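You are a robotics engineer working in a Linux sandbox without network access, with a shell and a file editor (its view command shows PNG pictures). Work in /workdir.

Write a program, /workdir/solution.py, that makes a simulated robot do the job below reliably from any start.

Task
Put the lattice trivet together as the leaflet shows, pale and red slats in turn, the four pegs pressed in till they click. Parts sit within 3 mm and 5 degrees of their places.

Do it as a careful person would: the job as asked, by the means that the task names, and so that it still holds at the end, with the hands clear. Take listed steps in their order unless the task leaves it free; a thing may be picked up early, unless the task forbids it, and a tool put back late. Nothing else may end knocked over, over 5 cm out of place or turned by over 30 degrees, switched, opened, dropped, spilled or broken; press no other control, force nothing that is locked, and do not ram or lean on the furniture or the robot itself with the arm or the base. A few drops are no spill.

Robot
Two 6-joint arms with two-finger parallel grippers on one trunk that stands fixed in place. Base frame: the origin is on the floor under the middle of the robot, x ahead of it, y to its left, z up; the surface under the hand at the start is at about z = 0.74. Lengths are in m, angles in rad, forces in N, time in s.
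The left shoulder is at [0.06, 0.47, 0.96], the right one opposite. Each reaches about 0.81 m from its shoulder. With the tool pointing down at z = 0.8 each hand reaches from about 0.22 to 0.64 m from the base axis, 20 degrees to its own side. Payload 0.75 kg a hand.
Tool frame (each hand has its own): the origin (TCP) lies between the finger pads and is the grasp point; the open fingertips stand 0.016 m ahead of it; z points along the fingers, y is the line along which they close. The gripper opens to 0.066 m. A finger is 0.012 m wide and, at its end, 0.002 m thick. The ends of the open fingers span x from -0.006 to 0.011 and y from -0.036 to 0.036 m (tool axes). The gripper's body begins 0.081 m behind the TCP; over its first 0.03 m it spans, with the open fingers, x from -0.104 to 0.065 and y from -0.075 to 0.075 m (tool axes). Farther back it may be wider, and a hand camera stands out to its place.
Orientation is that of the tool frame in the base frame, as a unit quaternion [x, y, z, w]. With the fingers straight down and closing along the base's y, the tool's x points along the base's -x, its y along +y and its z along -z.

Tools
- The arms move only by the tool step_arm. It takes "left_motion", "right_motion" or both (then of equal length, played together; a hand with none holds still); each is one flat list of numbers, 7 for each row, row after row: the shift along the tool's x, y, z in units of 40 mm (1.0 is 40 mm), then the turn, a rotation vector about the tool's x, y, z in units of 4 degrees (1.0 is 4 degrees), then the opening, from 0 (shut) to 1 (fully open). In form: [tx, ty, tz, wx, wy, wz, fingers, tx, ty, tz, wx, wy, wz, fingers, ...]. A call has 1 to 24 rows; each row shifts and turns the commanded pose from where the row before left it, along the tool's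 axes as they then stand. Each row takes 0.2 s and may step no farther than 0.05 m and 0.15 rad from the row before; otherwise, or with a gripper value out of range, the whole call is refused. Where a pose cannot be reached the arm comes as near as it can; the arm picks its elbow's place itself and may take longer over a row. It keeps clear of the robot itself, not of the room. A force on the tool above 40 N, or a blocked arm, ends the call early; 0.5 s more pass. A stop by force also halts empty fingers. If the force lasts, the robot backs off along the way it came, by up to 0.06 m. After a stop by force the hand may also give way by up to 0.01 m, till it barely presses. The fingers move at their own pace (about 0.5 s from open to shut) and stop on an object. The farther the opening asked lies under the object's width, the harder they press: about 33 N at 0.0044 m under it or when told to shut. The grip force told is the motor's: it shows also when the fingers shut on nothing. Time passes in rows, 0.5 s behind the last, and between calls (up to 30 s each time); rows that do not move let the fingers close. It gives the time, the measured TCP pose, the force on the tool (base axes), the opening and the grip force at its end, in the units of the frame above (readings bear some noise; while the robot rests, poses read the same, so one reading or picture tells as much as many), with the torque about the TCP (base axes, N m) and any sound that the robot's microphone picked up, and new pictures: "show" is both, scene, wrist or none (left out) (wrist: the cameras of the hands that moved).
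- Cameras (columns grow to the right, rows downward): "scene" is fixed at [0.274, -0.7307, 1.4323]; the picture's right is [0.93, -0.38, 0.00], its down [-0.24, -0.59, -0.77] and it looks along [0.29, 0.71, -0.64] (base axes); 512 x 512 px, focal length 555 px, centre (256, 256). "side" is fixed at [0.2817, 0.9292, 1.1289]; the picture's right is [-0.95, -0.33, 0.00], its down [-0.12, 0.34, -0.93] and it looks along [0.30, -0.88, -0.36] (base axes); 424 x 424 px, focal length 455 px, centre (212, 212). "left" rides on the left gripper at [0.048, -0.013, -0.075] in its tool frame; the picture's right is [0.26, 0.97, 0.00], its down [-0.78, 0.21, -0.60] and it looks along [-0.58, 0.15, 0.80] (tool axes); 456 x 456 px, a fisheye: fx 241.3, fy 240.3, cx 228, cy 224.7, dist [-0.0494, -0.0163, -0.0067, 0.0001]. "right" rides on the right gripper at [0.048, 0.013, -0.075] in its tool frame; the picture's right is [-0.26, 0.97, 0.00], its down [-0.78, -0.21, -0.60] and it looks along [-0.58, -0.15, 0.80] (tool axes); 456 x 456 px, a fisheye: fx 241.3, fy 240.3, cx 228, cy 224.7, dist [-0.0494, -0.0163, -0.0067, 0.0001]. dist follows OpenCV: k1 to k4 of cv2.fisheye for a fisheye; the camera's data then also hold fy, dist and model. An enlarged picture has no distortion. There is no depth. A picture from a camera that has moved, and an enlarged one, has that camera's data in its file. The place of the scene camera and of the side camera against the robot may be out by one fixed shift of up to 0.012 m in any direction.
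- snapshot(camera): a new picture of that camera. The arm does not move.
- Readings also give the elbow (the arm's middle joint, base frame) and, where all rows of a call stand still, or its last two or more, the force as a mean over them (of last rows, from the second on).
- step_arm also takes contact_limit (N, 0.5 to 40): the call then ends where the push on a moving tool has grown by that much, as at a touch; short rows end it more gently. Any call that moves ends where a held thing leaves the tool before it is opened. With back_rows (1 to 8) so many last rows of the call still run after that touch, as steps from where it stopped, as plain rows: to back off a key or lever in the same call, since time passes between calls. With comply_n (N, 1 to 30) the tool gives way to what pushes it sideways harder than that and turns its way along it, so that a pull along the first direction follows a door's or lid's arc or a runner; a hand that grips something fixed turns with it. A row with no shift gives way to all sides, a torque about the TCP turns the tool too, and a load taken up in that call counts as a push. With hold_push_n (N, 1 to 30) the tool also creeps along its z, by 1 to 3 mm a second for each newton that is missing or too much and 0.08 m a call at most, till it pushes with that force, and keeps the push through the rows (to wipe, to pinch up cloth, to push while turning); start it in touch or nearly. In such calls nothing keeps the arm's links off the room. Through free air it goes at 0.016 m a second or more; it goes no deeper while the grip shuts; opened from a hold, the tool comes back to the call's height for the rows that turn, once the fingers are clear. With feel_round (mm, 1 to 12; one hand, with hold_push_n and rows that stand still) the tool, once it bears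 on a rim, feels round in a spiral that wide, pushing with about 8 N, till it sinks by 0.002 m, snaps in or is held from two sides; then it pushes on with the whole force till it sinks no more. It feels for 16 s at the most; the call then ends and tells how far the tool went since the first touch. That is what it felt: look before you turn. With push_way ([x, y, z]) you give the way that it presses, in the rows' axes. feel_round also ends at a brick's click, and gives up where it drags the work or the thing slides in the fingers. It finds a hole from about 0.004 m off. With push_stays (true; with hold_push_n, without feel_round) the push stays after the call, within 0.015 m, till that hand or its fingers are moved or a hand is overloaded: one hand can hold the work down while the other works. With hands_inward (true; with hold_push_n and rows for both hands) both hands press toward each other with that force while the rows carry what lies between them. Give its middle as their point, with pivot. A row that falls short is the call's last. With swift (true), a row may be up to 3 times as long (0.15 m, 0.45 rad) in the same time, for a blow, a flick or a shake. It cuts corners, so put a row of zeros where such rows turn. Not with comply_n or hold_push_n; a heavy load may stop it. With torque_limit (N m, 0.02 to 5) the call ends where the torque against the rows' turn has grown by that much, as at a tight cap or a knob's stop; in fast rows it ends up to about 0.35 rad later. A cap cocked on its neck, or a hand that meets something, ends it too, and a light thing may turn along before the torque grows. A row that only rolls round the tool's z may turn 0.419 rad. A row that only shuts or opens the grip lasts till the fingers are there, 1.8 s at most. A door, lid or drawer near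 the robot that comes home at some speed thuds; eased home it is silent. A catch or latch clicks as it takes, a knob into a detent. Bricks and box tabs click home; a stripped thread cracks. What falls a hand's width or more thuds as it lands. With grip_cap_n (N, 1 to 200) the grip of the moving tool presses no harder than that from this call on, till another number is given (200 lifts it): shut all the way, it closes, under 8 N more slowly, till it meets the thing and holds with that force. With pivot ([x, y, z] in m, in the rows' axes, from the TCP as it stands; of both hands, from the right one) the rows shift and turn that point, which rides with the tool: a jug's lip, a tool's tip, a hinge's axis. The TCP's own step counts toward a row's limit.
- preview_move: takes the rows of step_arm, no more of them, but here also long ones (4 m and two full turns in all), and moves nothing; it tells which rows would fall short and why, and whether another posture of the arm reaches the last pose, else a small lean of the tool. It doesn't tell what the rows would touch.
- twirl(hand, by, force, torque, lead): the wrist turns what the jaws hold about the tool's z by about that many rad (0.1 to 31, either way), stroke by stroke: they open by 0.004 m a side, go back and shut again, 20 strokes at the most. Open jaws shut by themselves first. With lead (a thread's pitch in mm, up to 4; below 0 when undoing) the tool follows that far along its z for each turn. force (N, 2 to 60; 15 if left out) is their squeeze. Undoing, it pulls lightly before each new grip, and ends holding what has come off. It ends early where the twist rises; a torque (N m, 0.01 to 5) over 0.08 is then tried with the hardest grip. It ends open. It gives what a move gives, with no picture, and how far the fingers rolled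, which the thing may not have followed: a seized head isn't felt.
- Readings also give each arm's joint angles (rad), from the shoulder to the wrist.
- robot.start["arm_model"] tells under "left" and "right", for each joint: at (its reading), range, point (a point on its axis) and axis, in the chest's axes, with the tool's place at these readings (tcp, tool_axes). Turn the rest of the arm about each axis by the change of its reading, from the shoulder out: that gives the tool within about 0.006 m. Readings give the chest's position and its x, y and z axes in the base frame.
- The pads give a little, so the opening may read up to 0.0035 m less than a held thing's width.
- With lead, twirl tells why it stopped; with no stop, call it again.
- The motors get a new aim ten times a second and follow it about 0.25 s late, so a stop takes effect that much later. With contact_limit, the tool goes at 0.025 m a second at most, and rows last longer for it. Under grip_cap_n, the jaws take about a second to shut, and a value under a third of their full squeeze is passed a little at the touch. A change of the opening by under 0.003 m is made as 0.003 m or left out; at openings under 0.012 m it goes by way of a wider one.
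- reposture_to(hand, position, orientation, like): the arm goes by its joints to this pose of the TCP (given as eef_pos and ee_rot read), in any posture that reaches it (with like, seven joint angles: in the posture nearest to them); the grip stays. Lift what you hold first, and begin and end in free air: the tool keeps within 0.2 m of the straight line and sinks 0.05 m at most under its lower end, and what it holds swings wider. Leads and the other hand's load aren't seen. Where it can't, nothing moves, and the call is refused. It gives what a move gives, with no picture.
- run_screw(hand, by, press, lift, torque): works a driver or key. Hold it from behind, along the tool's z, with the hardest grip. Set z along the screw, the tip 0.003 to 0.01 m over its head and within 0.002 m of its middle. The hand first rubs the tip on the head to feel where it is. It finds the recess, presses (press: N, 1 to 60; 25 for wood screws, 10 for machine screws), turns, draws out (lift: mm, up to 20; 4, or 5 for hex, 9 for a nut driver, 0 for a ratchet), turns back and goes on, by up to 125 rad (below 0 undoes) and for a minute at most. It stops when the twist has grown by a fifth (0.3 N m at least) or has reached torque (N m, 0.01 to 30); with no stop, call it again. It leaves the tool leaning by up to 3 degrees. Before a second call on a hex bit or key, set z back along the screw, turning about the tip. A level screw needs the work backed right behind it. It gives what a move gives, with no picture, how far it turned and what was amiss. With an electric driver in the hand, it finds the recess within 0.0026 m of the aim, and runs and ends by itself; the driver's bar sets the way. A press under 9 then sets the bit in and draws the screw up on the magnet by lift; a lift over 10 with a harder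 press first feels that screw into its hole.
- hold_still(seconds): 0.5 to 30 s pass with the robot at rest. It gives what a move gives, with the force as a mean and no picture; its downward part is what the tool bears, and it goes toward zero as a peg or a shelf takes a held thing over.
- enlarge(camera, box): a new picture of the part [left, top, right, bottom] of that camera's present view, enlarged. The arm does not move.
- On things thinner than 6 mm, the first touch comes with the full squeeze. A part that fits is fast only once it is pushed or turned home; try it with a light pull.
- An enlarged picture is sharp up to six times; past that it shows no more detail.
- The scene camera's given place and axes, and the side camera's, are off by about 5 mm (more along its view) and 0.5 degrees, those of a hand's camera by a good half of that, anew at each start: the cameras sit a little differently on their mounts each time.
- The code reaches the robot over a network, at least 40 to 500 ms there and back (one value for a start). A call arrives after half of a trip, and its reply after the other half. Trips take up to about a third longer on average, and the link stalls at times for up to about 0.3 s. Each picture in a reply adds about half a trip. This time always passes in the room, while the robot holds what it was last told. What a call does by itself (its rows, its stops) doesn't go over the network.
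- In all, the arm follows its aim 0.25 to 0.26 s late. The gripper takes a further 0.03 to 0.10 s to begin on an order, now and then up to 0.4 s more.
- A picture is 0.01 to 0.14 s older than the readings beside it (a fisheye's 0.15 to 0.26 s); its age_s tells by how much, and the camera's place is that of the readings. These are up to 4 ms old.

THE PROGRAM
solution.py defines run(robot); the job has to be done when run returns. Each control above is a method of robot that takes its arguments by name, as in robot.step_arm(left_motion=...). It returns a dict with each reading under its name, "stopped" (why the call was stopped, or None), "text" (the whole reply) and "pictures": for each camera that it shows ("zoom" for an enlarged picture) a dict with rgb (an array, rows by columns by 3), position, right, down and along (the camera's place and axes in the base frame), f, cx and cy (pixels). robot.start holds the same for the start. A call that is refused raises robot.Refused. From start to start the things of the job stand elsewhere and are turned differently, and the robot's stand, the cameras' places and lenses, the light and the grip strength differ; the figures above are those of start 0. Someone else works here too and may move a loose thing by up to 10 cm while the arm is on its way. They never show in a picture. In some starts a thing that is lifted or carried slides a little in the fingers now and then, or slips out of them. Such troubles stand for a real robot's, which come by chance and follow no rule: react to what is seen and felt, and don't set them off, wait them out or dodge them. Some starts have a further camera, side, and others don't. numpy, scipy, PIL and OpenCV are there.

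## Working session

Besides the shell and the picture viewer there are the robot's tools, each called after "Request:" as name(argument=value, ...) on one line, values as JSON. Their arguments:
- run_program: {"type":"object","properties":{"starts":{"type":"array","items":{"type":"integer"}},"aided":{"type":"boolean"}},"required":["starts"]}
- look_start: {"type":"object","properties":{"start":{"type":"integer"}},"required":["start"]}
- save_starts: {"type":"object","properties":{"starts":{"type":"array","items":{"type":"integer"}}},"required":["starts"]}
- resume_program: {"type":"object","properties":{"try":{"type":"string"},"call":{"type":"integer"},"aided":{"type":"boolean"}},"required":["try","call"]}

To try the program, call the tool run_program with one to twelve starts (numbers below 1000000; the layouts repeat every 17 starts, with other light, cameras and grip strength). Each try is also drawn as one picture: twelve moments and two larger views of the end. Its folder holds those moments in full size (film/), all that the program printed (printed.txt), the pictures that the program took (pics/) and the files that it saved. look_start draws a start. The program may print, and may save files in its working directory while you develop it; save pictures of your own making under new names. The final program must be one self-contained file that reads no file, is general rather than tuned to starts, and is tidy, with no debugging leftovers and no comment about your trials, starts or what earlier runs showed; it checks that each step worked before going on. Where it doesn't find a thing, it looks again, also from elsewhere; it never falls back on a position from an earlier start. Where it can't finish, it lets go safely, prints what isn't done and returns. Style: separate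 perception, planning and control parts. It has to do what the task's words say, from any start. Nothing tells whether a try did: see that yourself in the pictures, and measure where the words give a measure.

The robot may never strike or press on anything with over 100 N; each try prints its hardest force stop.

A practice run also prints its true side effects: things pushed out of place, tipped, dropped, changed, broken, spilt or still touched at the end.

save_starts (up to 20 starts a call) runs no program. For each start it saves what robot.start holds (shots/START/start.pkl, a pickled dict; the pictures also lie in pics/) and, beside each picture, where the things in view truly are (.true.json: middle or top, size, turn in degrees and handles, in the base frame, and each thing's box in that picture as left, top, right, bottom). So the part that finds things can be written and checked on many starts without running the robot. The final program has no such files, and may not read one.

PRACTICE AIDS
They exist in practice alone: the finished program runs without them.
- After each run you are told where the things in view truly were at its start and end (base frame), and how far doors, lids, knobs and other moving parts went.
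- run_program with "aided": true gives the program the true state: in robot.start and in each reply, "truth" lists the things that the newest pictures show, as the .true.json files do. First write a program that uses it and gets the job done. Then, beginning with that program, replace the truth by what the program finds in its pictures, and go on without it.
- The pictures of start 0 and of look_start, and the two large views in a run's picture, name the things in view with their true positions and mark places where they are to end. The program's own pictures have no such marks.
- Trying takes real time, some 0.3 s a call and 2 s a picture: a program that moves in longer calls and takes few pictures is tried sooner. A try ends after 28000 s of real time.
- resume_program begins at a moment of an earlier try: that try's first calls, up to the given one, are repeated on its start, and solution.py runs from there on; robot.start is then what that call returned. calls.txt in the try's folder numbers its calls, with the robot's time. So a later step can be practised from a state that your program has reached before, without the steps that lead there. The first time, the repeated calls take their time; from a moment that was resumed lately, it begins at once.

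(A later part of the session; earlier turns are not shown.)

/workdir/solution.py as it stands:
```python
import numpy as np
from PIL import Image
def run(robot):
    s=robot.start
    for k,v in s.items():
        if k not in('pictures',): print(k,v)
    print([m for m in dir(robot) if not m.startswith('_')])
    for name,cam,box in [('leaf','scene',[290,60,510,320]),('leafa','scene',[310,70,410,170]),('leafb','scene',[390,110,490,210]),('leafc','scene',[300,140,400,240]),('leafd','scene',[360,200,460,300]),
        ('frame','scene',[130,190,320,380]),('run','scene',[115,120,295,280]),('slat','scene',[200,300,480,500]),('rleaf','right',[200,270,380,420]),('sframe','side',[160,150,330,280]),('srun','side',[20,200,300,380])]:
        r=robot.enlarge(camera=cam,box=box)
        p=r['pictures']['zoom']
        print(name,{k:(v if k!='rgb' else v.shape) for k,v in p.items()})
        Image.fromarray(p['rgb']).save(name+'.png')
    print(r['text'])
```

View /workdir/runs/002_start0/leaf.png

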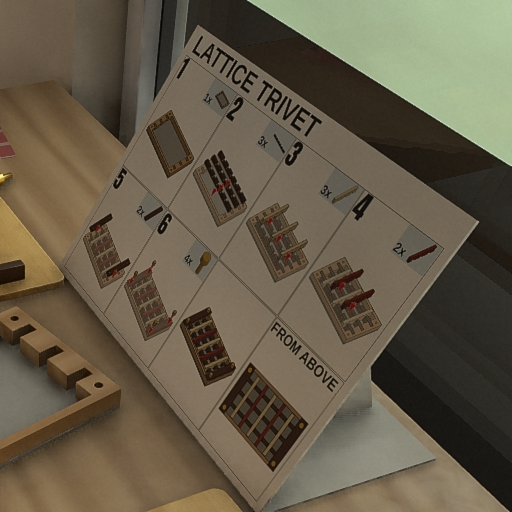

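View /workdir/runs/002_start0/frame.png

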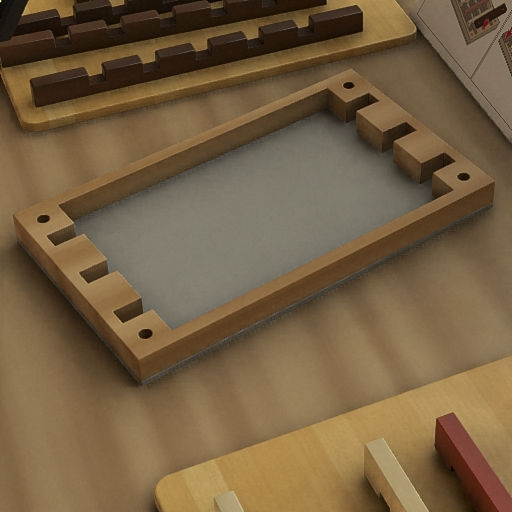

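View /workdir/runs/002_start0/run.png

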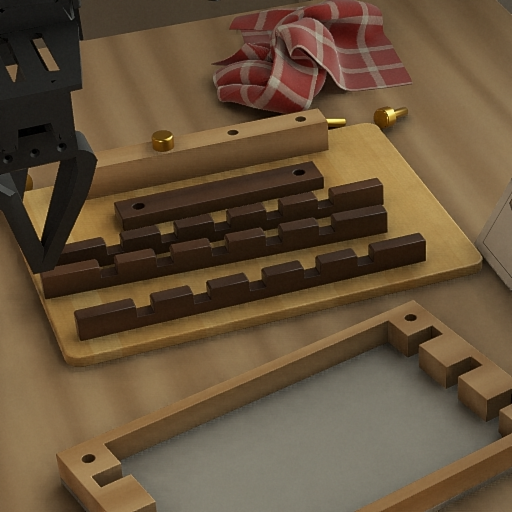

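View /workdir/runs/002_start0/slat.png

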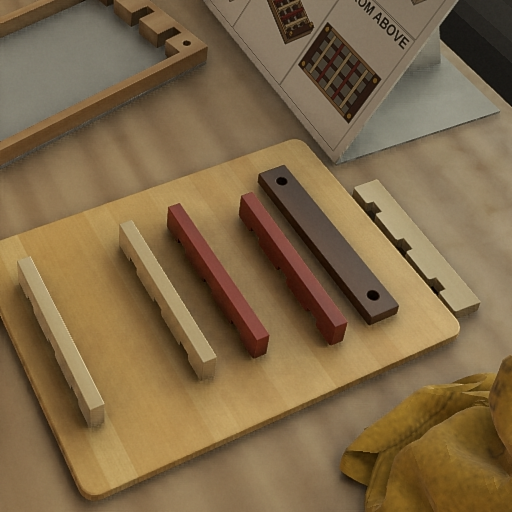

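View /workdir/runs/002_start0/srun.png

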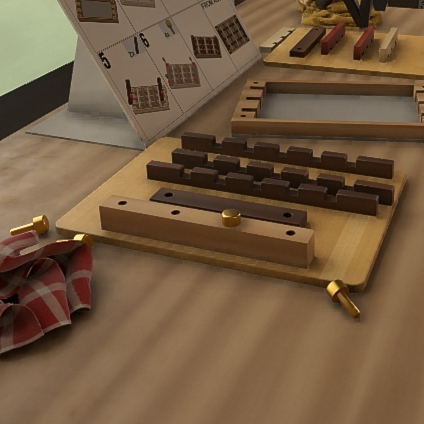

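View /workdir/runs/002_start0/film.png

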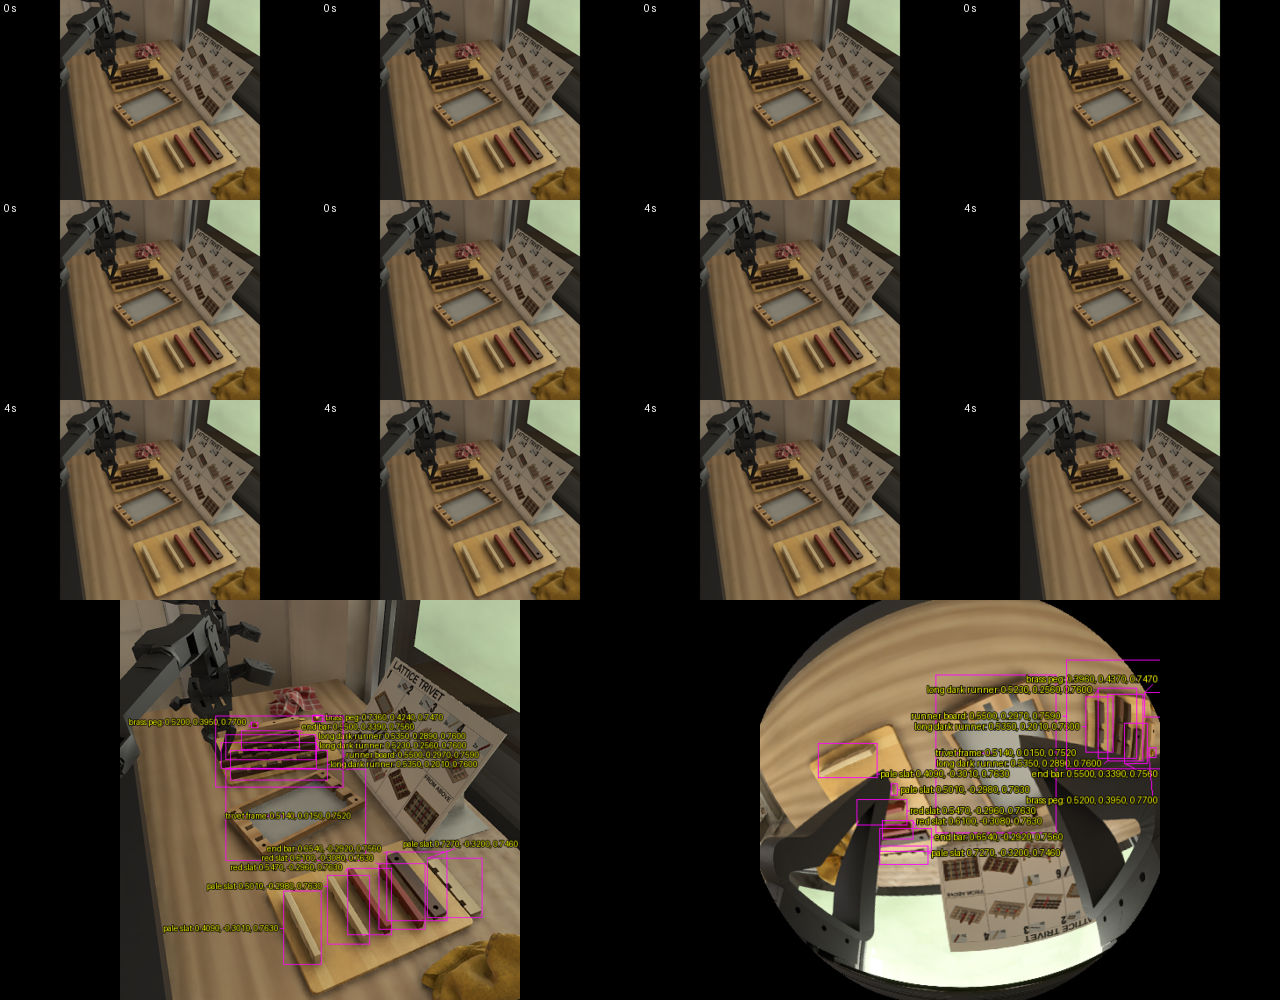

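```bash
cd /workdir; cat > lay.py <<'EOF'
import json,glob,pickle,numpy as np
from PIL import Image
for s in range(17):
    th={}
    for f in glob.glob(f'shots/{s}/pics/*.true.json'):
        for t in json.load(open(f))['things']:
            th[(t['name'],tuple(t['centre']))]=t
    st=pickle.load(open(f'shots/{s}/start.pkl','rb'))
    print('== start',s,list(st['pictures']),st['left_eef_pos'],st['right_eef_pos'],st['chest position'],st['chest axes'][0], st['pictures']['scene']['position'], st['pictures']['scene']['f'],st['pictures']['left']['f'],st['pictures']['right']['f'])
    for k,t in sorted(th.items()):
        print('   ',t['name'],t['centre'],t['yaw'],t['tilt'],t['size'] if 'board' in t['name'] or 'frame' in t['name'] else '')
ims=[Image.open(f'shots/{s}/pics/000_scene.png') for s in range(17)]
for k in range(3):
    W=Image.new('RGB',(512*3,512*2))
    for i,im in enumerate(ims[k*6:k*6+6]):
        W.paste(im,((i%3)*512,(i//3)*512))
    W.save(f'pics/lay{k}.png')
EOF
python3 lay.py
```

```text
== start 0 ['scene', 'right', 'left', 'side'] [0.4165, 0.2888, 0.978] [0.3491, -0.0598, 1.0215] [-0.0, -0.0, 0.9599] [1.0, 0.0004, 0.0] [ 0.274  -0.7307  1.4323] 554.7 241.3 241.3
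    brass peg [0.396, 0.437, 0.747] 60.0 79 
    brass peg [0.52, 0.395, 0.77] 90.0 0 
    brass peg [0.676, 0.434, 0.747] 0.0 78 
    brass peg [0.736, 0.424, 0.747] 30.0 78 
    end bar [0.55, 0.339, 0.756] -90.0 0 
    end bar [0.654, -0.292, 0.756] 2.0 0 
    long dark runner [0.523, 0.256, 0.76] 177.0 0 
    long dark runner [0.535, 0.201, 0.76] 0.0 0 
    long dark runner [0.535, 0.289, 0.76] 0.0 0 
    pale slat [0.409, -0.301, 0.763] -88.0 0 
    pale slat [0.501, -0.298, 0.763] -88.0 0 
    pale slat [0.727, -0.32, 0.746] -90.0 90 
    red slat [0.547, -0.296, 0.763] -88.0 0 
    red slat [0.61, -0.308, 0.763] 91.0 0 
    runner board [0.55, 0.297, 0.759] -90.0 0 [0.24, 0.33, 0.038]
    trivet frame [0.514, 0.015, 0.752] -166.0 0 [0.29, 0.17, 0.025]
== start 1 ['scene', 'right', 'left', 'side'] [0.3001, 0.1891, 1.0815] [0.3434, -0.0864, 1.032] [-0.0, -0.0001, 0.96] [1.0, 0.0, 0.0] [0.1422 0.7838 1.404 ] 643.0 241.3 241.3
    brass peg [0.414, 0.38, 0.757] -107.0 79 
    brass peg [0.52, 0.395, 0.77] 90.0 0 
    brass peg [0.555, 0.448, 0.747] 121.0 79 
    brass peg [0.697, 0.379, 0.757] -141.0 79 
    end bar [0.55, 0.339, 0.756] -90.0 0 
    end bar [0.655, -0.323, 0.756] -30.0 0 
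    long dark runner [0.535, 0.201, 0.76] 0.0 0 
    long dark runner [0.535, 0.245, 0.76] 0.0 0 
    long dark runner [0.535, 0.289, 0.76] 0.0 0 
    pale slat [0.4, -0.278, 0.763] -95.0 0 
    pale slat [0.446, -0.282, 0.763] -95.0 0 
    pale slat [0.486, -0.351, 0.763] -80.0 0 
    red slat [0.537, -0.29, 0.763] -95.0 0 
    red slat [0.583, -0.295, 0.763] -95.0 0 
    slat board [0.534, -0.29, 0.745] -95.0 0 [0.24, 0.33, 0.01]
    trivet frame [0.539, -0.002, 0.752] 15.0 0 [0.29, 0.17, 0.025]
== start 2 ['scene', 'right', 'left', 'side'] [0.3685, 0.3107, 1.0841] [0.3532, -0.0196, 0.9534] [-0.0001, 0.0002, 0.9599] [1.0, 0.0004, 0.0] [0.1337 1.1539 1.5819] 703.4 241.3 241.3
    brass peg [0.434, 0.369, 0.757] -114.0 79 
    brass peg [0.52, 0.445, 0.77] 90.0 0 
    brass peg [0.683, 0.447, 0.757] -80.0 79 
    brass peg [0.763, 0.467, 0.747] -172.0 79 
    end bar [0.619, 0.392, 0.756] -97.0 0 
    end bar [0.7, -0.281, 0.756] 126.0 7 
    long dark runner [0.48, 0.239, 0.76] -173.0 0 
    long dark runner [0.535, 0.339, 0.76] 0.0 0 
    long dark runner [0.557, 0.305, 0.76] 1.0 0 
    pale slat [0.381, -0.26, 0.763] -103.0 0 
    pale slat [0.444, -0.232, 0.763] -89.0 0 
    pale slat [0.49, -0.219, 0.763] 106.0 0 
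    red slat [0.536, -0.23, 0.763] -89.0 0 
    red slat [0.576, -0.188, 0.763] 90.0 0 
    slat board [0.533, -0.23, 0.745] -89.0 0 [0.24, 0.33, 0.01]
    trivet frame [0.502, 0.071, 0.752] 13.0 0 [0.29, 0.17, 0.025]
== start 3 ['scene', 'right', 'left', 'side'] [0.3414, 0.2424, 1.0602] [0.3504, -0.0501, 1.0067] [-0.0001, 0.0, 0.9599] [1.0, 0.0004, 0.0] [-0.0391 -0.802   2.2535] 703.4 241.3 241.3
    brass peg [0.376, 0.376, 0.753] 168.0 103 
    brass peg [0.517, 0.392, 0.77] 88.0 0 
    brass peg [0.641, 0.422, 0.752] 96.0 100 
    brass peg [0.736, 0.39, 0.747] 32.0 79 
    end bar [0.545, 0.335, 0.756] -92.0 0 
    end bar [0.704, -0.33, 0.756] 84.0 0 
    long dark runner [0.417, 0.2, 0.76] 174.0 0 
    long dark runner [0.527, 0.242, 0.76] -2.0 0 
    long dark runner [0.528, 0.286, 0.76] -2.0 0 
    pale slat [0.376, -0.302, 0.761] -68.0 15 
    pale slat [0.507, -0.297, 0.763] -90.0 0 
    pale slat [0.577, -0.396, 0.763] -4.0 0 
    red slat [0.403, -0.159, 0.746] 179.0 90 
    red slat [0.694, -0.263, 0.763] 14.0 0 
    runner board [0.543, 0.293, 0.759] -92.0 0 [0.24, 0.33, 0.038]
    trivet frame [0.556, 0.058, 0.752] -177.0 0 [0.29, 0.17, 0.025]
== start 4 ['scene', 'right', 'left', 'side'] [0.4159, 0.2769, 1.0385] [0.3979, -0.1264, 0.9548] [-0.0, -0.0001, 0.9601] [1.0, 0.0004, 0.0] [0.0201 0.698  1.9849] 700.7 241.3 241.3
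    brass peg [0.377, 0.396, 0.752] -173.0 99 
    brass peg [0.455, 0.195, 0.757] 79.0 79 
    brass peg [0.545, 0.439, 0.747] -26.0 78 
    brass peg [0.576, 0.468, 0.747] 172.0 78 
    end bar [0.55, 0.339, 0.756] -90.0 0 
    end bar [0.719, -0.327, 0.756] -131.0 8 
    long dark runner [0.535, 0.245, 0.76] 0.0 0 
    long dark runner [0.535, 0.289, 0.76] 0.0 0 
    long dark runner [0.694, 0.285, 0.76] -91.0 0 
    pale slat [0.415, -0.297, 0.763] -90.0 0 
    pale slat [0.461, -0.297, 0.763] -90.0 0 
    pale slat [0.506, -0.228, 0.763] -93.0 0 
    red slat [0.553, -0.297, 0.763] -90.0 0 
    red slat [0.585, -0.27, 0.763] 92.0 0 
    slat board [0.55, -0.297, 0.745] -90.0 0 [0.24, 0.33, 0.01]
    trivet frame [0.449, 0.009, 0.752] 147.0 0 [0.29, 0.17, 0.025]
== start 5 ['scene', 'right', 'left', 'side'] [0.3058, 0.1792, 1.0644] [0.2835, -0.0618, 1.0449] [0.0001, 0.0001, 0.96] [1.0, 0.0, 0.0] [0.0054 0.7754 1.8574] 698.0 241.3 241.3
    brass peg [0.359, 0.291, 0.747] 166.0 78 
    brass peg [0.52, 0.345, 0.77] 90.0 0 
    brass peg [0.546, 0.42, 0.747] -60.0 78 
    brass peg [0.681, 0.382, 0.748] 166.0 82 
    end bar [0.55, 0.289, 0.756] -90.0 0 
    end bar [0.722, -0.342, 0.755] 65.0 6 
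    long dark runner [0.535, 0.151, 0.76] 0.0 0 
    long dark runner [0.535, 0.195, 0.76] 0.0 0 
    long dark runner [0.601, 0.241, 0.76] -173.0 0 
    pale slat [0.406, -0.234, 0.763] 5.0 0 
    pale slat [0.415, -0.347, 0.763] -90.0 0 
    pale slat [0.461, -0.347, 0.763] -90.0 0 
    red slat [0.553, -0.347, 0.763] -90.0 0 
    red slat [0.603, -0.324, 0.763] 77.0 0 
    runner board [0.55, 0.247, 0.759] -90.0 0 [0.24, 0.33, 0.038]
    trivet frame [0.523, -0.034, 0.752] 168.0 0 [0.29, 0.17, 0.025]
== start 6 ['scene', 'right', 'left', 'side'] [0.387, 0.2886, 1.0013] [0.2845, -0.0569, 1.0761] [-0.0001, -0.0001, 0.96] [1.0, 0.0, 0.0] [0.1292 0.6285 1.564 ] 501.3 241.3 241.3
    brass peg [0.34, 0.254, 0.747] 55.0 78 
    brass peg [0.52, 0.395, 0.77] 90.0 0 
    brass peg [0.583, 0.368, 0.757] -130.0 79 
    brass peg [0.696, 0.411, 0.757] -108.0 79 
    end bar [0.55, 0.339, 0.756] -90.0 0 
    end bar [0.718, -0.346, 0.755] -27.0 11 
    long dark runner [0.484, 0.158, 0.746] 1.0 90 
    long dark runner [0.535, 0.245, 0.76] 0.0 0 
    long dark runner [0.535, 0.289, 0.76] 0.0 0 
    pale slat [0.415, -0.297, 0.763] -90.0 0 
    pale slat [0.461, -0.297, 0.763] -90.0 0 
    pale slat [0.507, -0.297, 0.763] -90.0 0 
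    red slat [0.553, -0.297, 0.763] -90.0 0 
    red slat [0.614, -0.262, 0.763] -98.0 0 
    runner board [0.55, 0.297, 0.759] -90.0 0 [0.24, 0.33, 0.038]
    trivet frame [0.507, -0.011, 0.752] 23.0 0 [0.29, 0.17, 0.025]
== start 7 ['scene', 'right', 'left', 'side'] [0.3709, 0.1937, 1.0074] [0.3771, -0.1811, 1.0161] [-0.0001, 0.0001, 0.96] [1.0, 0.0004, 0.0] [ 0.8482 -0.8708  1.8785] 686.2 241.3 241.3
    brass peg [0.484, 0.35, 0.747] 84.0 78 
    brass peg [0.552, 0.353, 0.747] 43.0 78 
    brass peg [0.577, 0.058, 0.747] -108.0 79 
    brass peg [0.745, 0.308, 0.747] -41.0 79 
    end bar [0.55, 0.239, 0.756] -90.0 0 
    end bar [0.701, -0.356, 0.755] -92.0 6 
    long dark runner [0.407, 0.072, 0.759] -166.0 14 
    long dark runner [0.535, 0.145, 0.76] 0.0 0 
    long dark runner [0.535, 0.189, 0.76] 0.0 0 
    pale slat [0.378, -0.28, 0.763] -172.0 0 
    pale slat [0.487, -0.392, 0.763] -88.0 0 
    pale slat [0.677, -0.439, 0.763] -24.0 0 
    red slat [0.533, -0.391, 0.763] -88.0 0 
    red slat [0.573, -0.254, 0.746] 0.0 90 
    runner board [0.55, 0.197, 0.759] -90.0 0 [0.24, 0.33, 0.038]
    trivet frame [0.494, -0.085, 0.752] 7.0 0 [0.29, 0.17, 0.025]
== start 8 ['scene', 'right', 'left', 'side'] [0.3465, 0.2757, 1.0578] [0.2879, -0.0346, 1.0472] [0.0001, -0.0001, 0.9601] [1.0, 0.0, 0.0] [ 0.1846 -0.4309  1.7097] 508.4 241.3 241.3
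    brass peg [0.414, 0.453, 0.757] 103.0 78 
    brass peg [0.667, 0.389, 0.757] -95.0 79 
    brass peg [0.672, 0.493, 0.747] -134.0 79 
    brass peg [0.706, 0.446, 0.757] -5.0 78 
    end bar [0.55, 0.389, 0.756] -90.0 0 
    end bar [0.689, -0.298, 0.756] 24.0 0 
    long dark runner [0.535, 0.251, 0.76] 0.0 0 
    long dark runner [0.535, 0.339, 0.76] 0.0 0 
    long dark runner [0.611, 0.3, 0.76] 175.0 0 
    pale slat [0.415, -0.247, 0.763] -90.0 0 
    pale slat [0.461, -0.247, 0.763] -90.0 0 
    pale slat [0.507, -0.247, 0.763] -90.0 0 
    red slat [0.419, -0.15, 0.763] -178.0 0 
    red slat [0.599, -0.247, 0.763] -90.0 0 
    runner board [0.55, 0.347, 0.759] -90.0 0 [0.24, 0.33, 0.038]
    trivet frame [0.5, 0.051, 0.752] 73.0 0 [0.29, 0.17, 0.025]
== start 9 ['scene', 'right', 'left', 'side'] [0.4528, 0.3479, 1.0021] [0.3418, -0.0924, 1.0287] [-0.0001, -0.0, 0.9599] [1.0, 0.0, 0.0] [ 0.0632 -0.9982  1.5824] 690.1 241.3 241.3
    brass peg [0.443, 0.445, 0.747] 62.0 78 
    brass peg [0.57, 0.395, 0.77] 90.0 0 
    brass peg [0.637, 0.442, 0.747] -146.0 78 
    brass peg [0.773, 0.397, 0.752] -45.0 99 
    end bar [0.6, 0.339, 0.756] -90.0 0 
    end bar [0.763, -0.334, 0.755] 112.0 7 
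    long dark runner [0.585, 0.201, 0.76] 0.0 0 
    long dark runner [0.585, 0.245, 0.76] 0.0 0 
    long dark runner [0.585, 0.289, 0.76] 0.0 0 
    pale slat [0.5, -0.321, 0.763] 78.0 0 
    pale slat [0.524, -0.183, 0.763] -8.0 0 
    pale slat [0.552, -0.293, 0.763] -92.0 0 
    red slat [0.598, -0.295, 0.763] -92.0 0 
    red slat [0.641, -0.315, 0.763] 77.0 0 
    runner board [0.6, 0.297, 0.759] -90.0 0 [0.24, 0.33, 0.038]
    trivet frame [0.548, 0.012, 0.752] 166.0 0 [0.29, 0.17, 0.025]
== start 10 ['scene', 'right', 'left', 'side'] [0.3886, 0.2467, 1.0065] [0.3469, -0.0701, 1.0007] [0.0001, -0.0001, 0.9599] [1.0, 0.0, 0.0] [0.0208 0.573  1.6235] 474.7 241.3 241.3
    brass peg [0.47, 0.471, 0.747] 84.0 78 
    brass peg [0.526, 0.365, 0.757] -116.0 79 
    brass peg [0.553, 0.474, 0.747] -134.0 78 
    brass peg [0.665, 0.446, 0.747] -47.0 79 
    end bar [0.541, 0.34, 0.756] -94.0 0 
    end bar [0.708, -0.309, 0.756] -59.0 0 
    long dark runner [0.517, 0.203, 0.76] -4.0 0 
    long dark runner [0.523, 0.291, 0.76] -4.0 0 
    long dark runner [0.552, 0.239, 0.76] -2.0 0 
    pale slat [0.392, -0.247, 0.763] -114.0 0 
    pale slat [0.487, -0.33, 0.763] -93.0 0 
    pale slat [0.552, -0.187, 0.763] -170.0 0 
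    red slat [0.547, -0.318, 0.763] -102.0 0 
    red slat [0.595, -0.298, 0.763] -90.0 0 
    runner board [0.538, 0.298, 0.759] -94.0 0 [0.24, 0.33, 0.038]
    trivet frame [0.503, 0.001, 0.752] 17.0 0 [0.29, 0.17, 0.025]
== start 11 ['scene', 'right', 'left', 'side'] [0.3851, 0.1626, 0.9558] [0.3347, -0.1148, 1.0036] [0.0001, -0.0, 0.9599] [1.0, 0.0, 0.0] [ 0.3994 -0.7579  1.5784] 533.9 241.3 241.3
    brass peg [0.414, 0.306, 0.757] -23.0 79 
    brass peg [0.543, 0.12, 0.752] -80.0 101 
    brass peg [0.579, 0.427, 0.747] -64.0 78 
    brass peg [0.707, 0.404, 0.747] -81.0 78 
    end bar [0.533, 0.294, 0.756] 89.0 0 
    end bar [0.674, -0.401, 0.756] 161.0 0 
    long dark runner [0.535, 0.151, 0.76] 0.0 0 
    long dark runner [0.535, 0.195, 0.76] 0.0 0 
    long dark runner [0.535, 0.239, 0.76] 0.0 0 
    pale slat [0.353, -0.325, 0.746] 83.0 90 
    pale slat [0.452, -0.345, 0.763] -93.0 0 
    pale slat [0.503, -0.317, 0.763] -107.0 0 
    red slat [0.544, -0.35, 0.763] -93.0 0 
    red slat [0.59, -0.352, 0.763] -93.0 0 
    runner board [0.55, 0.247, 0.759] -90.0 0 [0.24, 0.33, 0.038]
    trivet frame [0.49, -0.058, 0.752] -173.0 0 [0.29, 0.17, 0.025]
== start 12 ['scene', 'right', 'left', 'side'] [0.3614, 0.21, 1.0127] [0.3377, -0.1073, 1.022] [0.0001, -0.0001, 0.96] [1.0, 0.0, 0.0] [ 0.2351 -0.767   1.3985] 553.6 241.3 241.3
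    brass peg [0.362, 0.348, 0.747] 158.0 79 
    brass peg [0.549, 0.395, 0.747] -30.0 78 
    brass peg [0.657, 0.386, 0.747] -93.0 78 
    brass peg [0.701, 0.307, 0.757] -113.0 79 
    end bar [0.55, 0.289, 0.756] -90.0 0 
    end bar [0.635, -0.265, 0.756] -173.0 0 
    long dark runner [0.535, 0.151, 0.76] 0.0 0 
    long dark runner [0.535, 0.195, 0.76] 0.0 0 
    long dark runner [0.535, 0.239, 0.76] 0.0 0 
    pale slat [0.406, -0.364, 0.763] -87.0 0 
    pale slat [0.452, -0.361, 0.763] -87.0 0 
    pale slat [0.498, -0.359, 0.763] -87.0 0 
    red slat [0.544, -0.357, 0.763] -87.0 0 
    red slat [0.59, -0.354, 0.763] -87.0 0 
    runner board [0.55, 0.247, 0.759] -90.0 0 [0.24, 0.33, 0.038]
    trivet frame [0.458, -0.063, 0.752] -88.0 0 [0.29, 0.17, 0.025]
== start 13 ['scene', 'right', 'left', 'side'] [0.417, 0.3023, 1.0504] [0.2771, -0.0842, 1.0655] [-0.0001, -0.0, 0.96] [1.0, 0.0, 0.0] [ 0.2784 -0.7088  1.5321] 543.2 241.3 241.3
    brass peg [0.394, 0.393, 0.757] 145.0 76 
    brass peg [0.528, 0.425, 0.747] -174.0 78 
    brass peg [0.589, 0.456, 0.747] 82.0 78 
    brass peg [0.675, 0.393, 0.757] -64.0 79 
    end bar [0.55, 0.339, 0.756] -90.0 0 
    end bar [0.719, -0.363, 0.755] -71.0 6 
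    long dark runner [0.535, 0.245, 0.76] 0.0 0 
    long dark runner [0.535, 0.289, 0.76] 0.0 0 
    long dark runner [0.568, 0.183, 0.76] 174.0 0 
    pale slat [0.381, -0.28, 0.762] 137.0 7 
    pale slat [0.458, -0.31, 0.763] -90.0 0 
    pale slat [0.504, -0.31, 0.763] -90.0 0 
    red slat [0.55, -0.278, 0.763] 102.0 0 
    red slat [0.596, -0.31, 0.763] -90.0 0 
    runner board [0.55, 0.297, 0.759] -90.0 0 [0.24, 0.33, 0.038]
    trivet frame [0.539, -0.047, 0.752] -11.0 0 [0.29, 0.17, 0.025]
== start 14 ['scene', 'right', 'left', 'side'] [0.3444, 0.2372, 1.0166] [0.3435, -0.085, 0.9819] [0.0001, 0.0002, 0.96] [1.0, 0.0, 0.0] [-0.2526  0.7701  1.6737] 656.9 241.3 241.3
    brass peg [0.411, 0.305, 0.757] -50.0 79 
    brass peg [0.52, 0.345, 0.77] 90.0 0 
    brass peg [0.556, 0.414, 0.747] -20.0 78 
    brass peg [0.643, 0.38, 0.747] -158.0 78 
    end bar [0.55, 0.289, 0.756] -90.0 0 
    end bar [0.708, -0.369, 0.755] -151.0 10 
    long dark runner [0.535, 0.151, 0.76] 0.0 0 
    long dark runner [0.535, 0.195, 0.76] 0.0 0 
    long dark runner [0.535, 0.239, 0.76] 0.0 0 
    pale slat [0.401, -0.331, 0.763] -89.0 0 
    pale slat [0.447, -0.331, 0.763] -89.0 0 
    pale slat [0.496, -0.41, 0.763] -74.0 0 
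    red slat [0.539, -0.33, 0.763] -89.0 0 
    red slat [0.616, -0.379, 0.763] 84.0 0 
    runner board [0.55, 0.247, 0.759] -90.0 0 [0.24, 0.33, 0.038]
    trivet frame [0.494, -0.069, 0.752] 4.0 0 [0.29, 0.17, 0.025]
== start 15 ['scene', 'right', 'left', 'side'] [0.2725, 0.7642, 1.0218] [0.3492, -0.0573, 1.0157] [0.0001, 0.0, 0.9601] [1.0, 0.0004, 0.0] [0.1549 0.8942 1.6485] 690.4 241.3 241.3
    brass peg [0.406, 0.341, 0.747] -7.0 78 
    brass peg [0.57, 0.395, 0.77] 90.0 0 
    brass peg [0.681, 0.436, 0.748] -158.0 85 
    brass peg [0.731, 0.387, 0.757] 45.0 79 
    end bar [0.6, 0.339, 0.756] -90.0 0 
    end bar [0.761, -0.336, 0.756] 132.0 0 
    long dark runner [0.585, 0.201, 0.76] 0.0 0 
    long dark runner [0.585, 0.245, 0.76] 0.0 0 
    long dark runner [0.585, 0.289, 0.76] 0.0 0 
    pale slat [0.398, -0.336, 0.753] -81.0 180 
    pale slat [0.515, -0.323, 0.763] 87.0 0 
    pale slat [0.557, -0.297, 0.763] -90.0 0 
    red slat [0.618, -0.359, 0.763] 93.0 0 
    red slat [0.649, -0.297, 0.763] -90.0 0 
    slat board [0.6, -0.297, 0.745] -90.0 0 [0.24, 0.33, 0.01]
    trivet frame [0.565, -0.011, 0.752] 156.0 0 [0.29, 0.17, 0.025]
== start 16 ['scene', 'right', 'left', 'side'] [0.3021, 0.1849, 1.0857] [0.3463, -0.0722, 1.005] [-0.0, -0.0, 0.9603] [1.0, 0.0, 0.0] [-0.1573 -0.8314  2.2438] 703.4 241.3 241.3
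    brass peg [0.369, 0.318, 0.751] -180.0 62 
    brass peg [0.551, 0.446, 0.747] 35.0 78 
    brass peg [0.681, 0.439, 0.758] 87.0 180 
    brass peg [0.69, 0.331, 0.757] 169.0 79 
    end bar [0.55, 0.339, 0.756] -90.0 0 
    end bar [0.701, -0.317, 0.756] 48.0 0 
    long dark runner [0.44, 0.15, 0.746] 174.0 90 
    long dark runner [0.535, 0.245, 0.76] 0.0 0 
    long dark runner [0.535, 0.289, 0.76] 0.0 0 
    pale slat [0.415, -0.297, 0.763] -90.0 0 
    pale slat [0.461, -0.297, 0.763] -90.0 0 
    pale slat [0.517, -0.37, 0.763] -94.0 0 
    red slat [0.553, -0.297, 0.763] -90.0 0 
    red slat [0.599, -0.297, 0.763] -90.0 0 
    slat board [0.55, -0.297, 0.745] -90.0 0 [0.24, 0.33, 0.01]
    trivet frame [0.528, -0.031, 0.752] -167.0 0 [0.29, 0.17, 0.025]
```

View /workdir/pics/lay0.png

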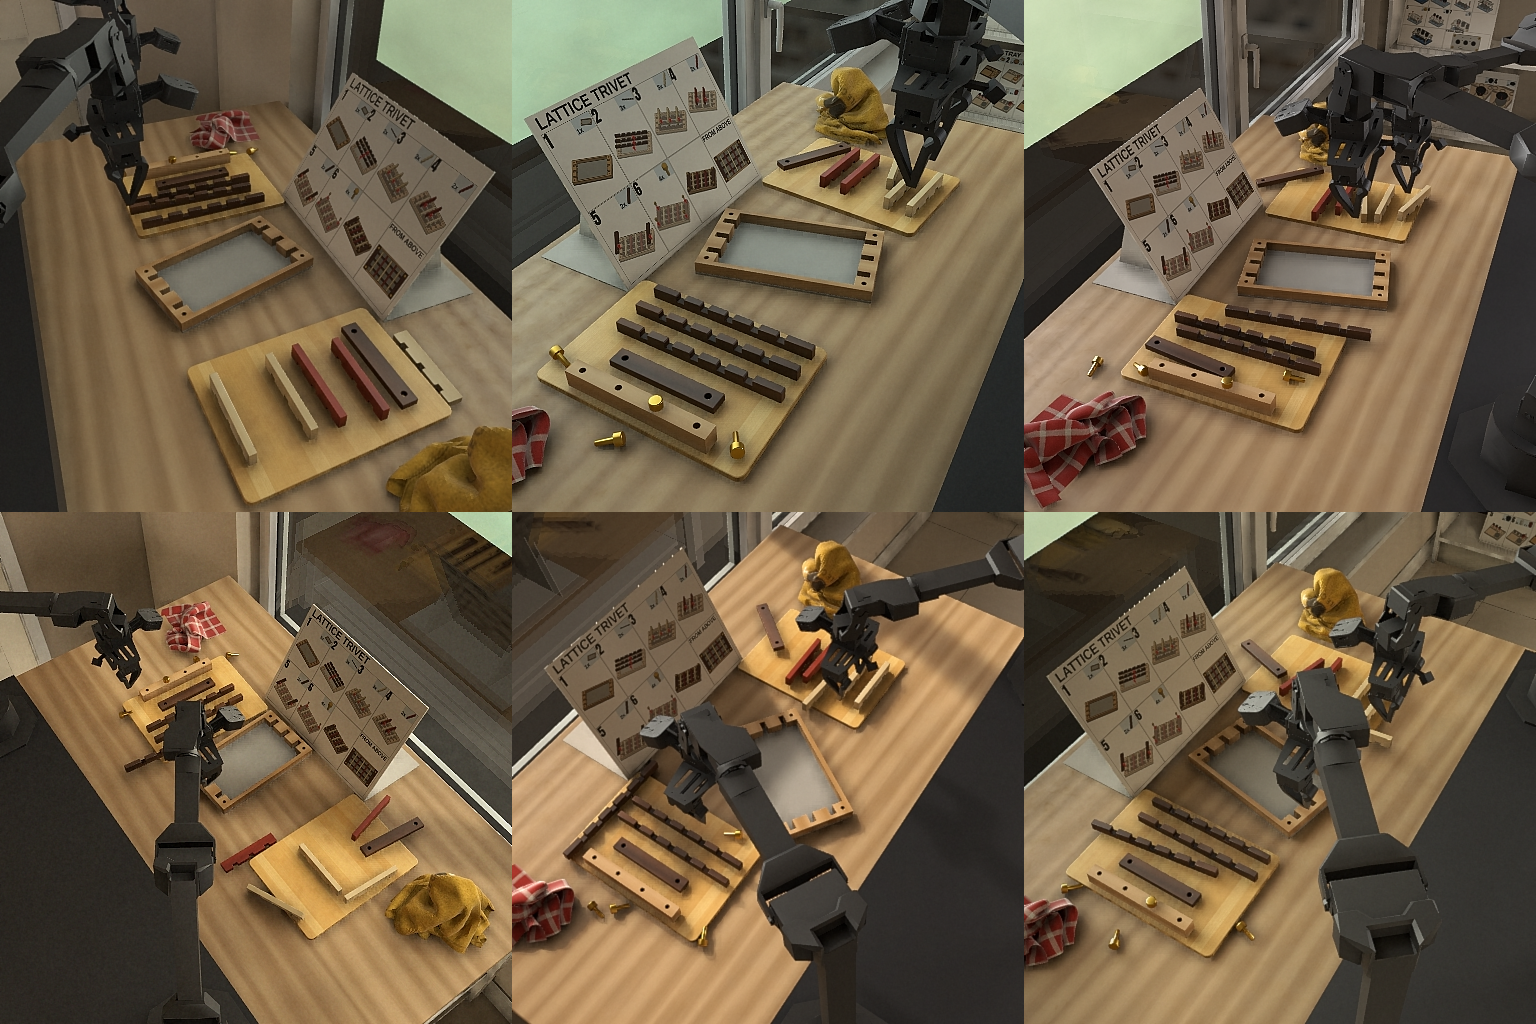

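View /workdir/pics/lay1.png

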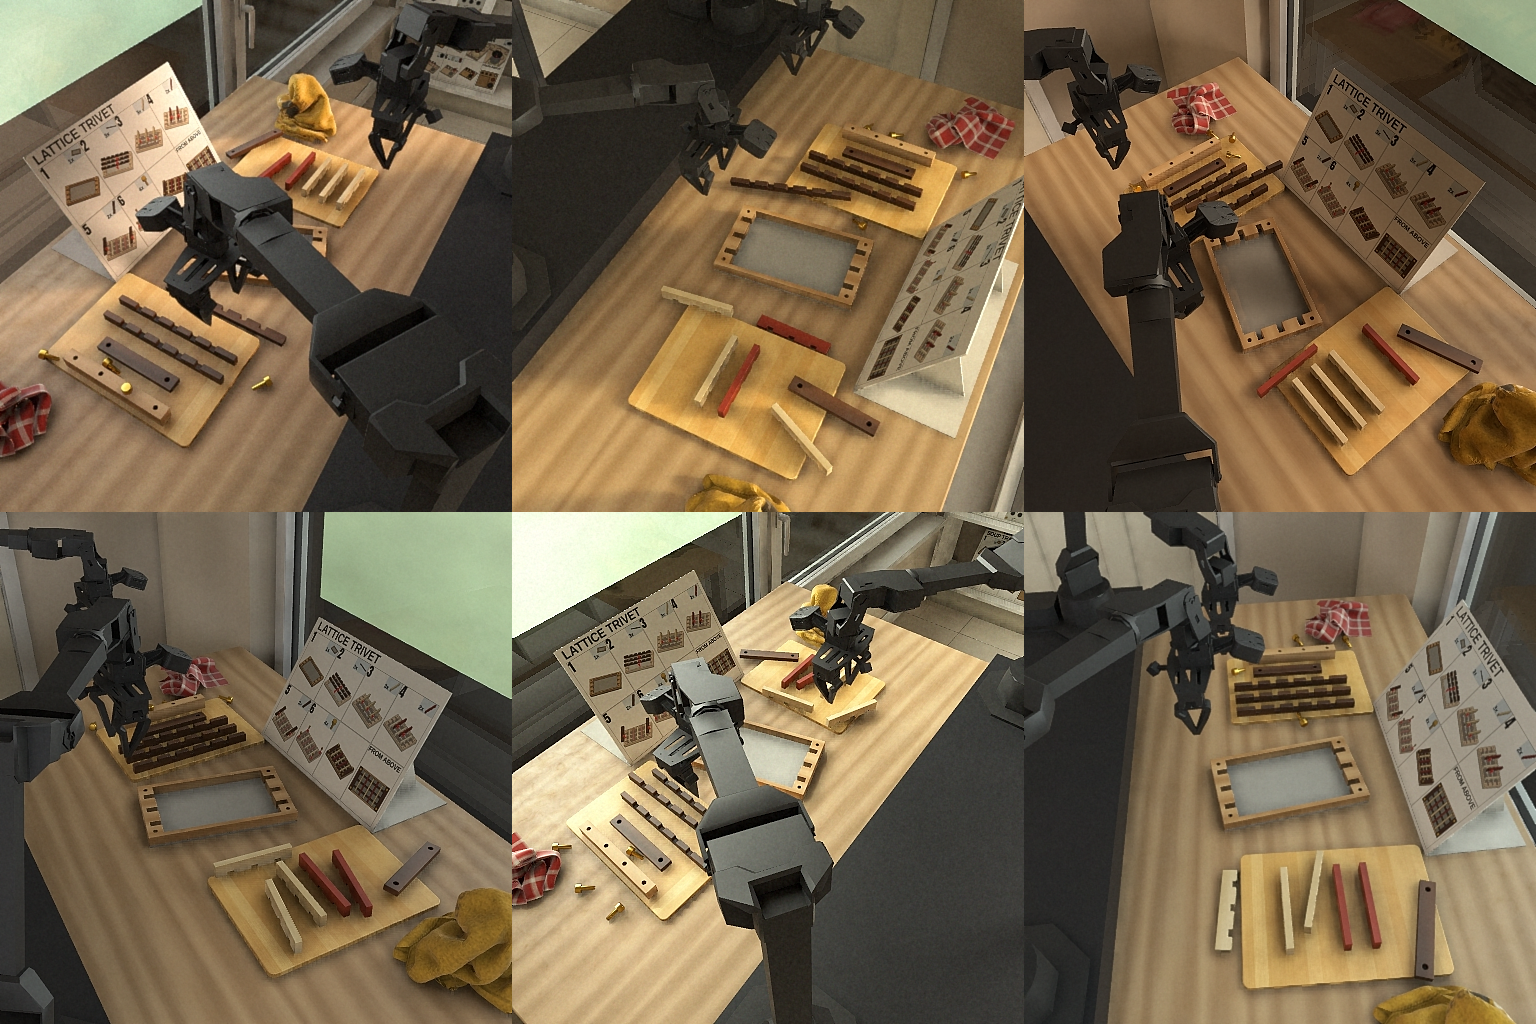

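View /workdir/pics/lay2.png

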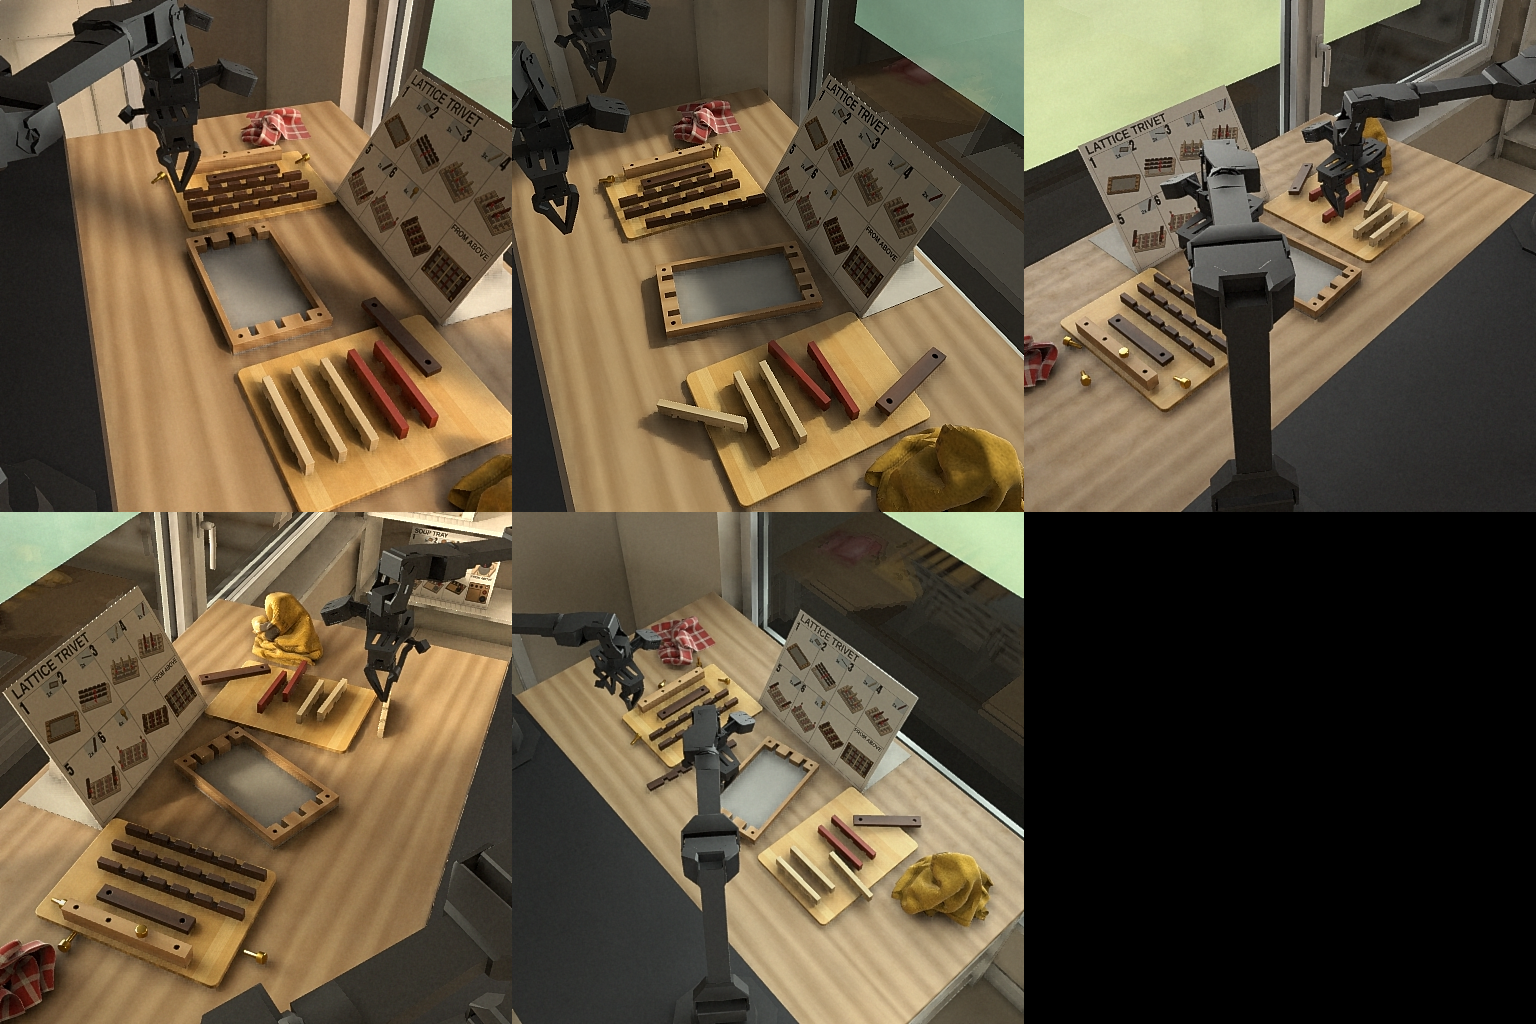

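```bash
mkdir -p /workdir/dev; cd /workdir; cat > dev/x0.py <<'EOF'
import numpy as np, time, pickle, os, sys
from scipy.spatial.transform import Rotation as Rot
np.set_printoptions(precision=4,suppress=True,linewidth=160)
DOWN=np.diag([-1.,1,-1])
def rz(a): return Rot.from_rotvec([0,0,a]).as_matrix()
def rv(v): return Rot.from_rotvec(v).as_matrix()
def lg(R): return Rot.from_matrix(R).as_rotvec()
def toolR(yaw,lean=0,leandir=None):
    R=rz(np.radians(yaw))@DOWN
    if lean:
        d=np.radians(yaw if leandir is None else leandir)
        R=rv(np.radians(lean)*np.array([np.sin(d),-np.cos(d),0]))@R
    return R
class Arm:
    def __init__(s,robot,side):
        s.robot=robot; s.side=side; s.r=robot.start; s.p,s.R=s.read(); s.g=1.0; s.log=[]
    def read(s):
        return np.array(s.r[s.side+'_eef_pos']),Rot.from_quat(s.r[s.side+'_ee_rot']).as_matrix()
    def rows(s,p,R,step=0.03,ang=0.12,g=None):
        n=max(1,int(np.ceil(max(np.linalg.norm(p-s.p)/step,np.linalg.norm(lg(s.R.T@R))/ang))))
        w=lg(s.R.T@R)/n; d=(p-s.p)/n; out=[]; Rc=s.R
        if g is not None: s.g=g
        for i in range(n):
            out.append(list(Rc.T@d/0.04)+list(w/np.radians(4))+[s.g]); Rc=Rc@rv(w)
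        s.p=p.copy(); s.R=R.copy()
        return out
    def send(s,rows,**kw):
        for i in range(0,len(rows),24):
            s.r=s.robot.step_arm(**{s.side+'_motion':[float(x) for r in rows[i:i+24] for x in r]},**kw)
        s.log.append(dict(cp=s.p.copy(),cR=s.R.copy(),**{k:v for k,v in s.r.items() if k not in('pictures',)}))
        return s.r
    def go(s,p,R=None,still=0,tag='',step=0.03,g=None,**kw):
        rows=s.rows(np.array(p,float),s.R if R is None else R,step=step,g=g)+[[0]*6+[s.g]]*still
        s.send(rows,**kw); s.show(tag)
    def show(s,tag=''):
        p,R=s.read()
        print(f"{tag:8s} t{s.r['clock']:.1f} cmd",np.round(s.p*1000,1),'err',np.round((p-s.p)*1000,1),'rot',np.round(np.degrees(lg(R@s.R.T)),2),'F',s.r[s.side+'_wrist_force'],'gap',s.r[s.side+'_finger_gap'],s.r['stopped'] or '',s.r.get('sound',''))
EOF
cat dev/x0.py > solution.py; cat >> solution.py <<'EOF'
def run(robot):
    print(os.getcwd(),os.path.exists('/workdir/dev/x0.py'),os.cpu_count())
    L=Arm(robot,'left'); R=Arm(robot,'right')
    t=time.time()
    R.go([0.35,-0.45,1.0],toolR(0),tag='park')
    print(R.r['text']); print(list(R.r))
    L.go([0.42,0.05,0.88],toolR(0),tag='over')
    L.go(L.p,tag='still'); L.go(L.p,tag='still',still=3)
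    for ax in range(3):
        for sg in (1,-1):
            for i in range(7):
                d=np.zeros(3); d[ax]=sg*0.001
                L.go(L.p+d,tag=f'ax{ax}{sg}')
    for sg in (1,-1):
        for i in range(6):
            L.go(L.p,rz(np.radians(0.3*sg))@L.R,tag=f'yaw{sg}')
    print('real',time.time()-t)
    for i,(p,Rr) in enumerate([([0.42,0.05,0.88],toolR(0)),([0.45,0.05,0.84],toolR(0,10)),([0.45,0.05,0.84],toolR(-45,10)),([0.45,0.05,0.84],toolR(-90,10,-45)),([0.40,0.02,0.80],toolR(14,0)),([0.50,0.02,0.80],toolR(14,25,-40))]):
        L.go(p,Rr,still=1,tag='view')
        robot.snapshot(camera='left')
        robot.enlarge(camera='left',box=[100,60,356,316])
    print('real',time.time()-t)
    r=robot.preview_move(left_motion=[-5,0,0,0,0,0,1]); print(r['text'])
    pickle.dump(L.log,open('log.pkl','wb'))
EOF
```

```text
(no output)
```

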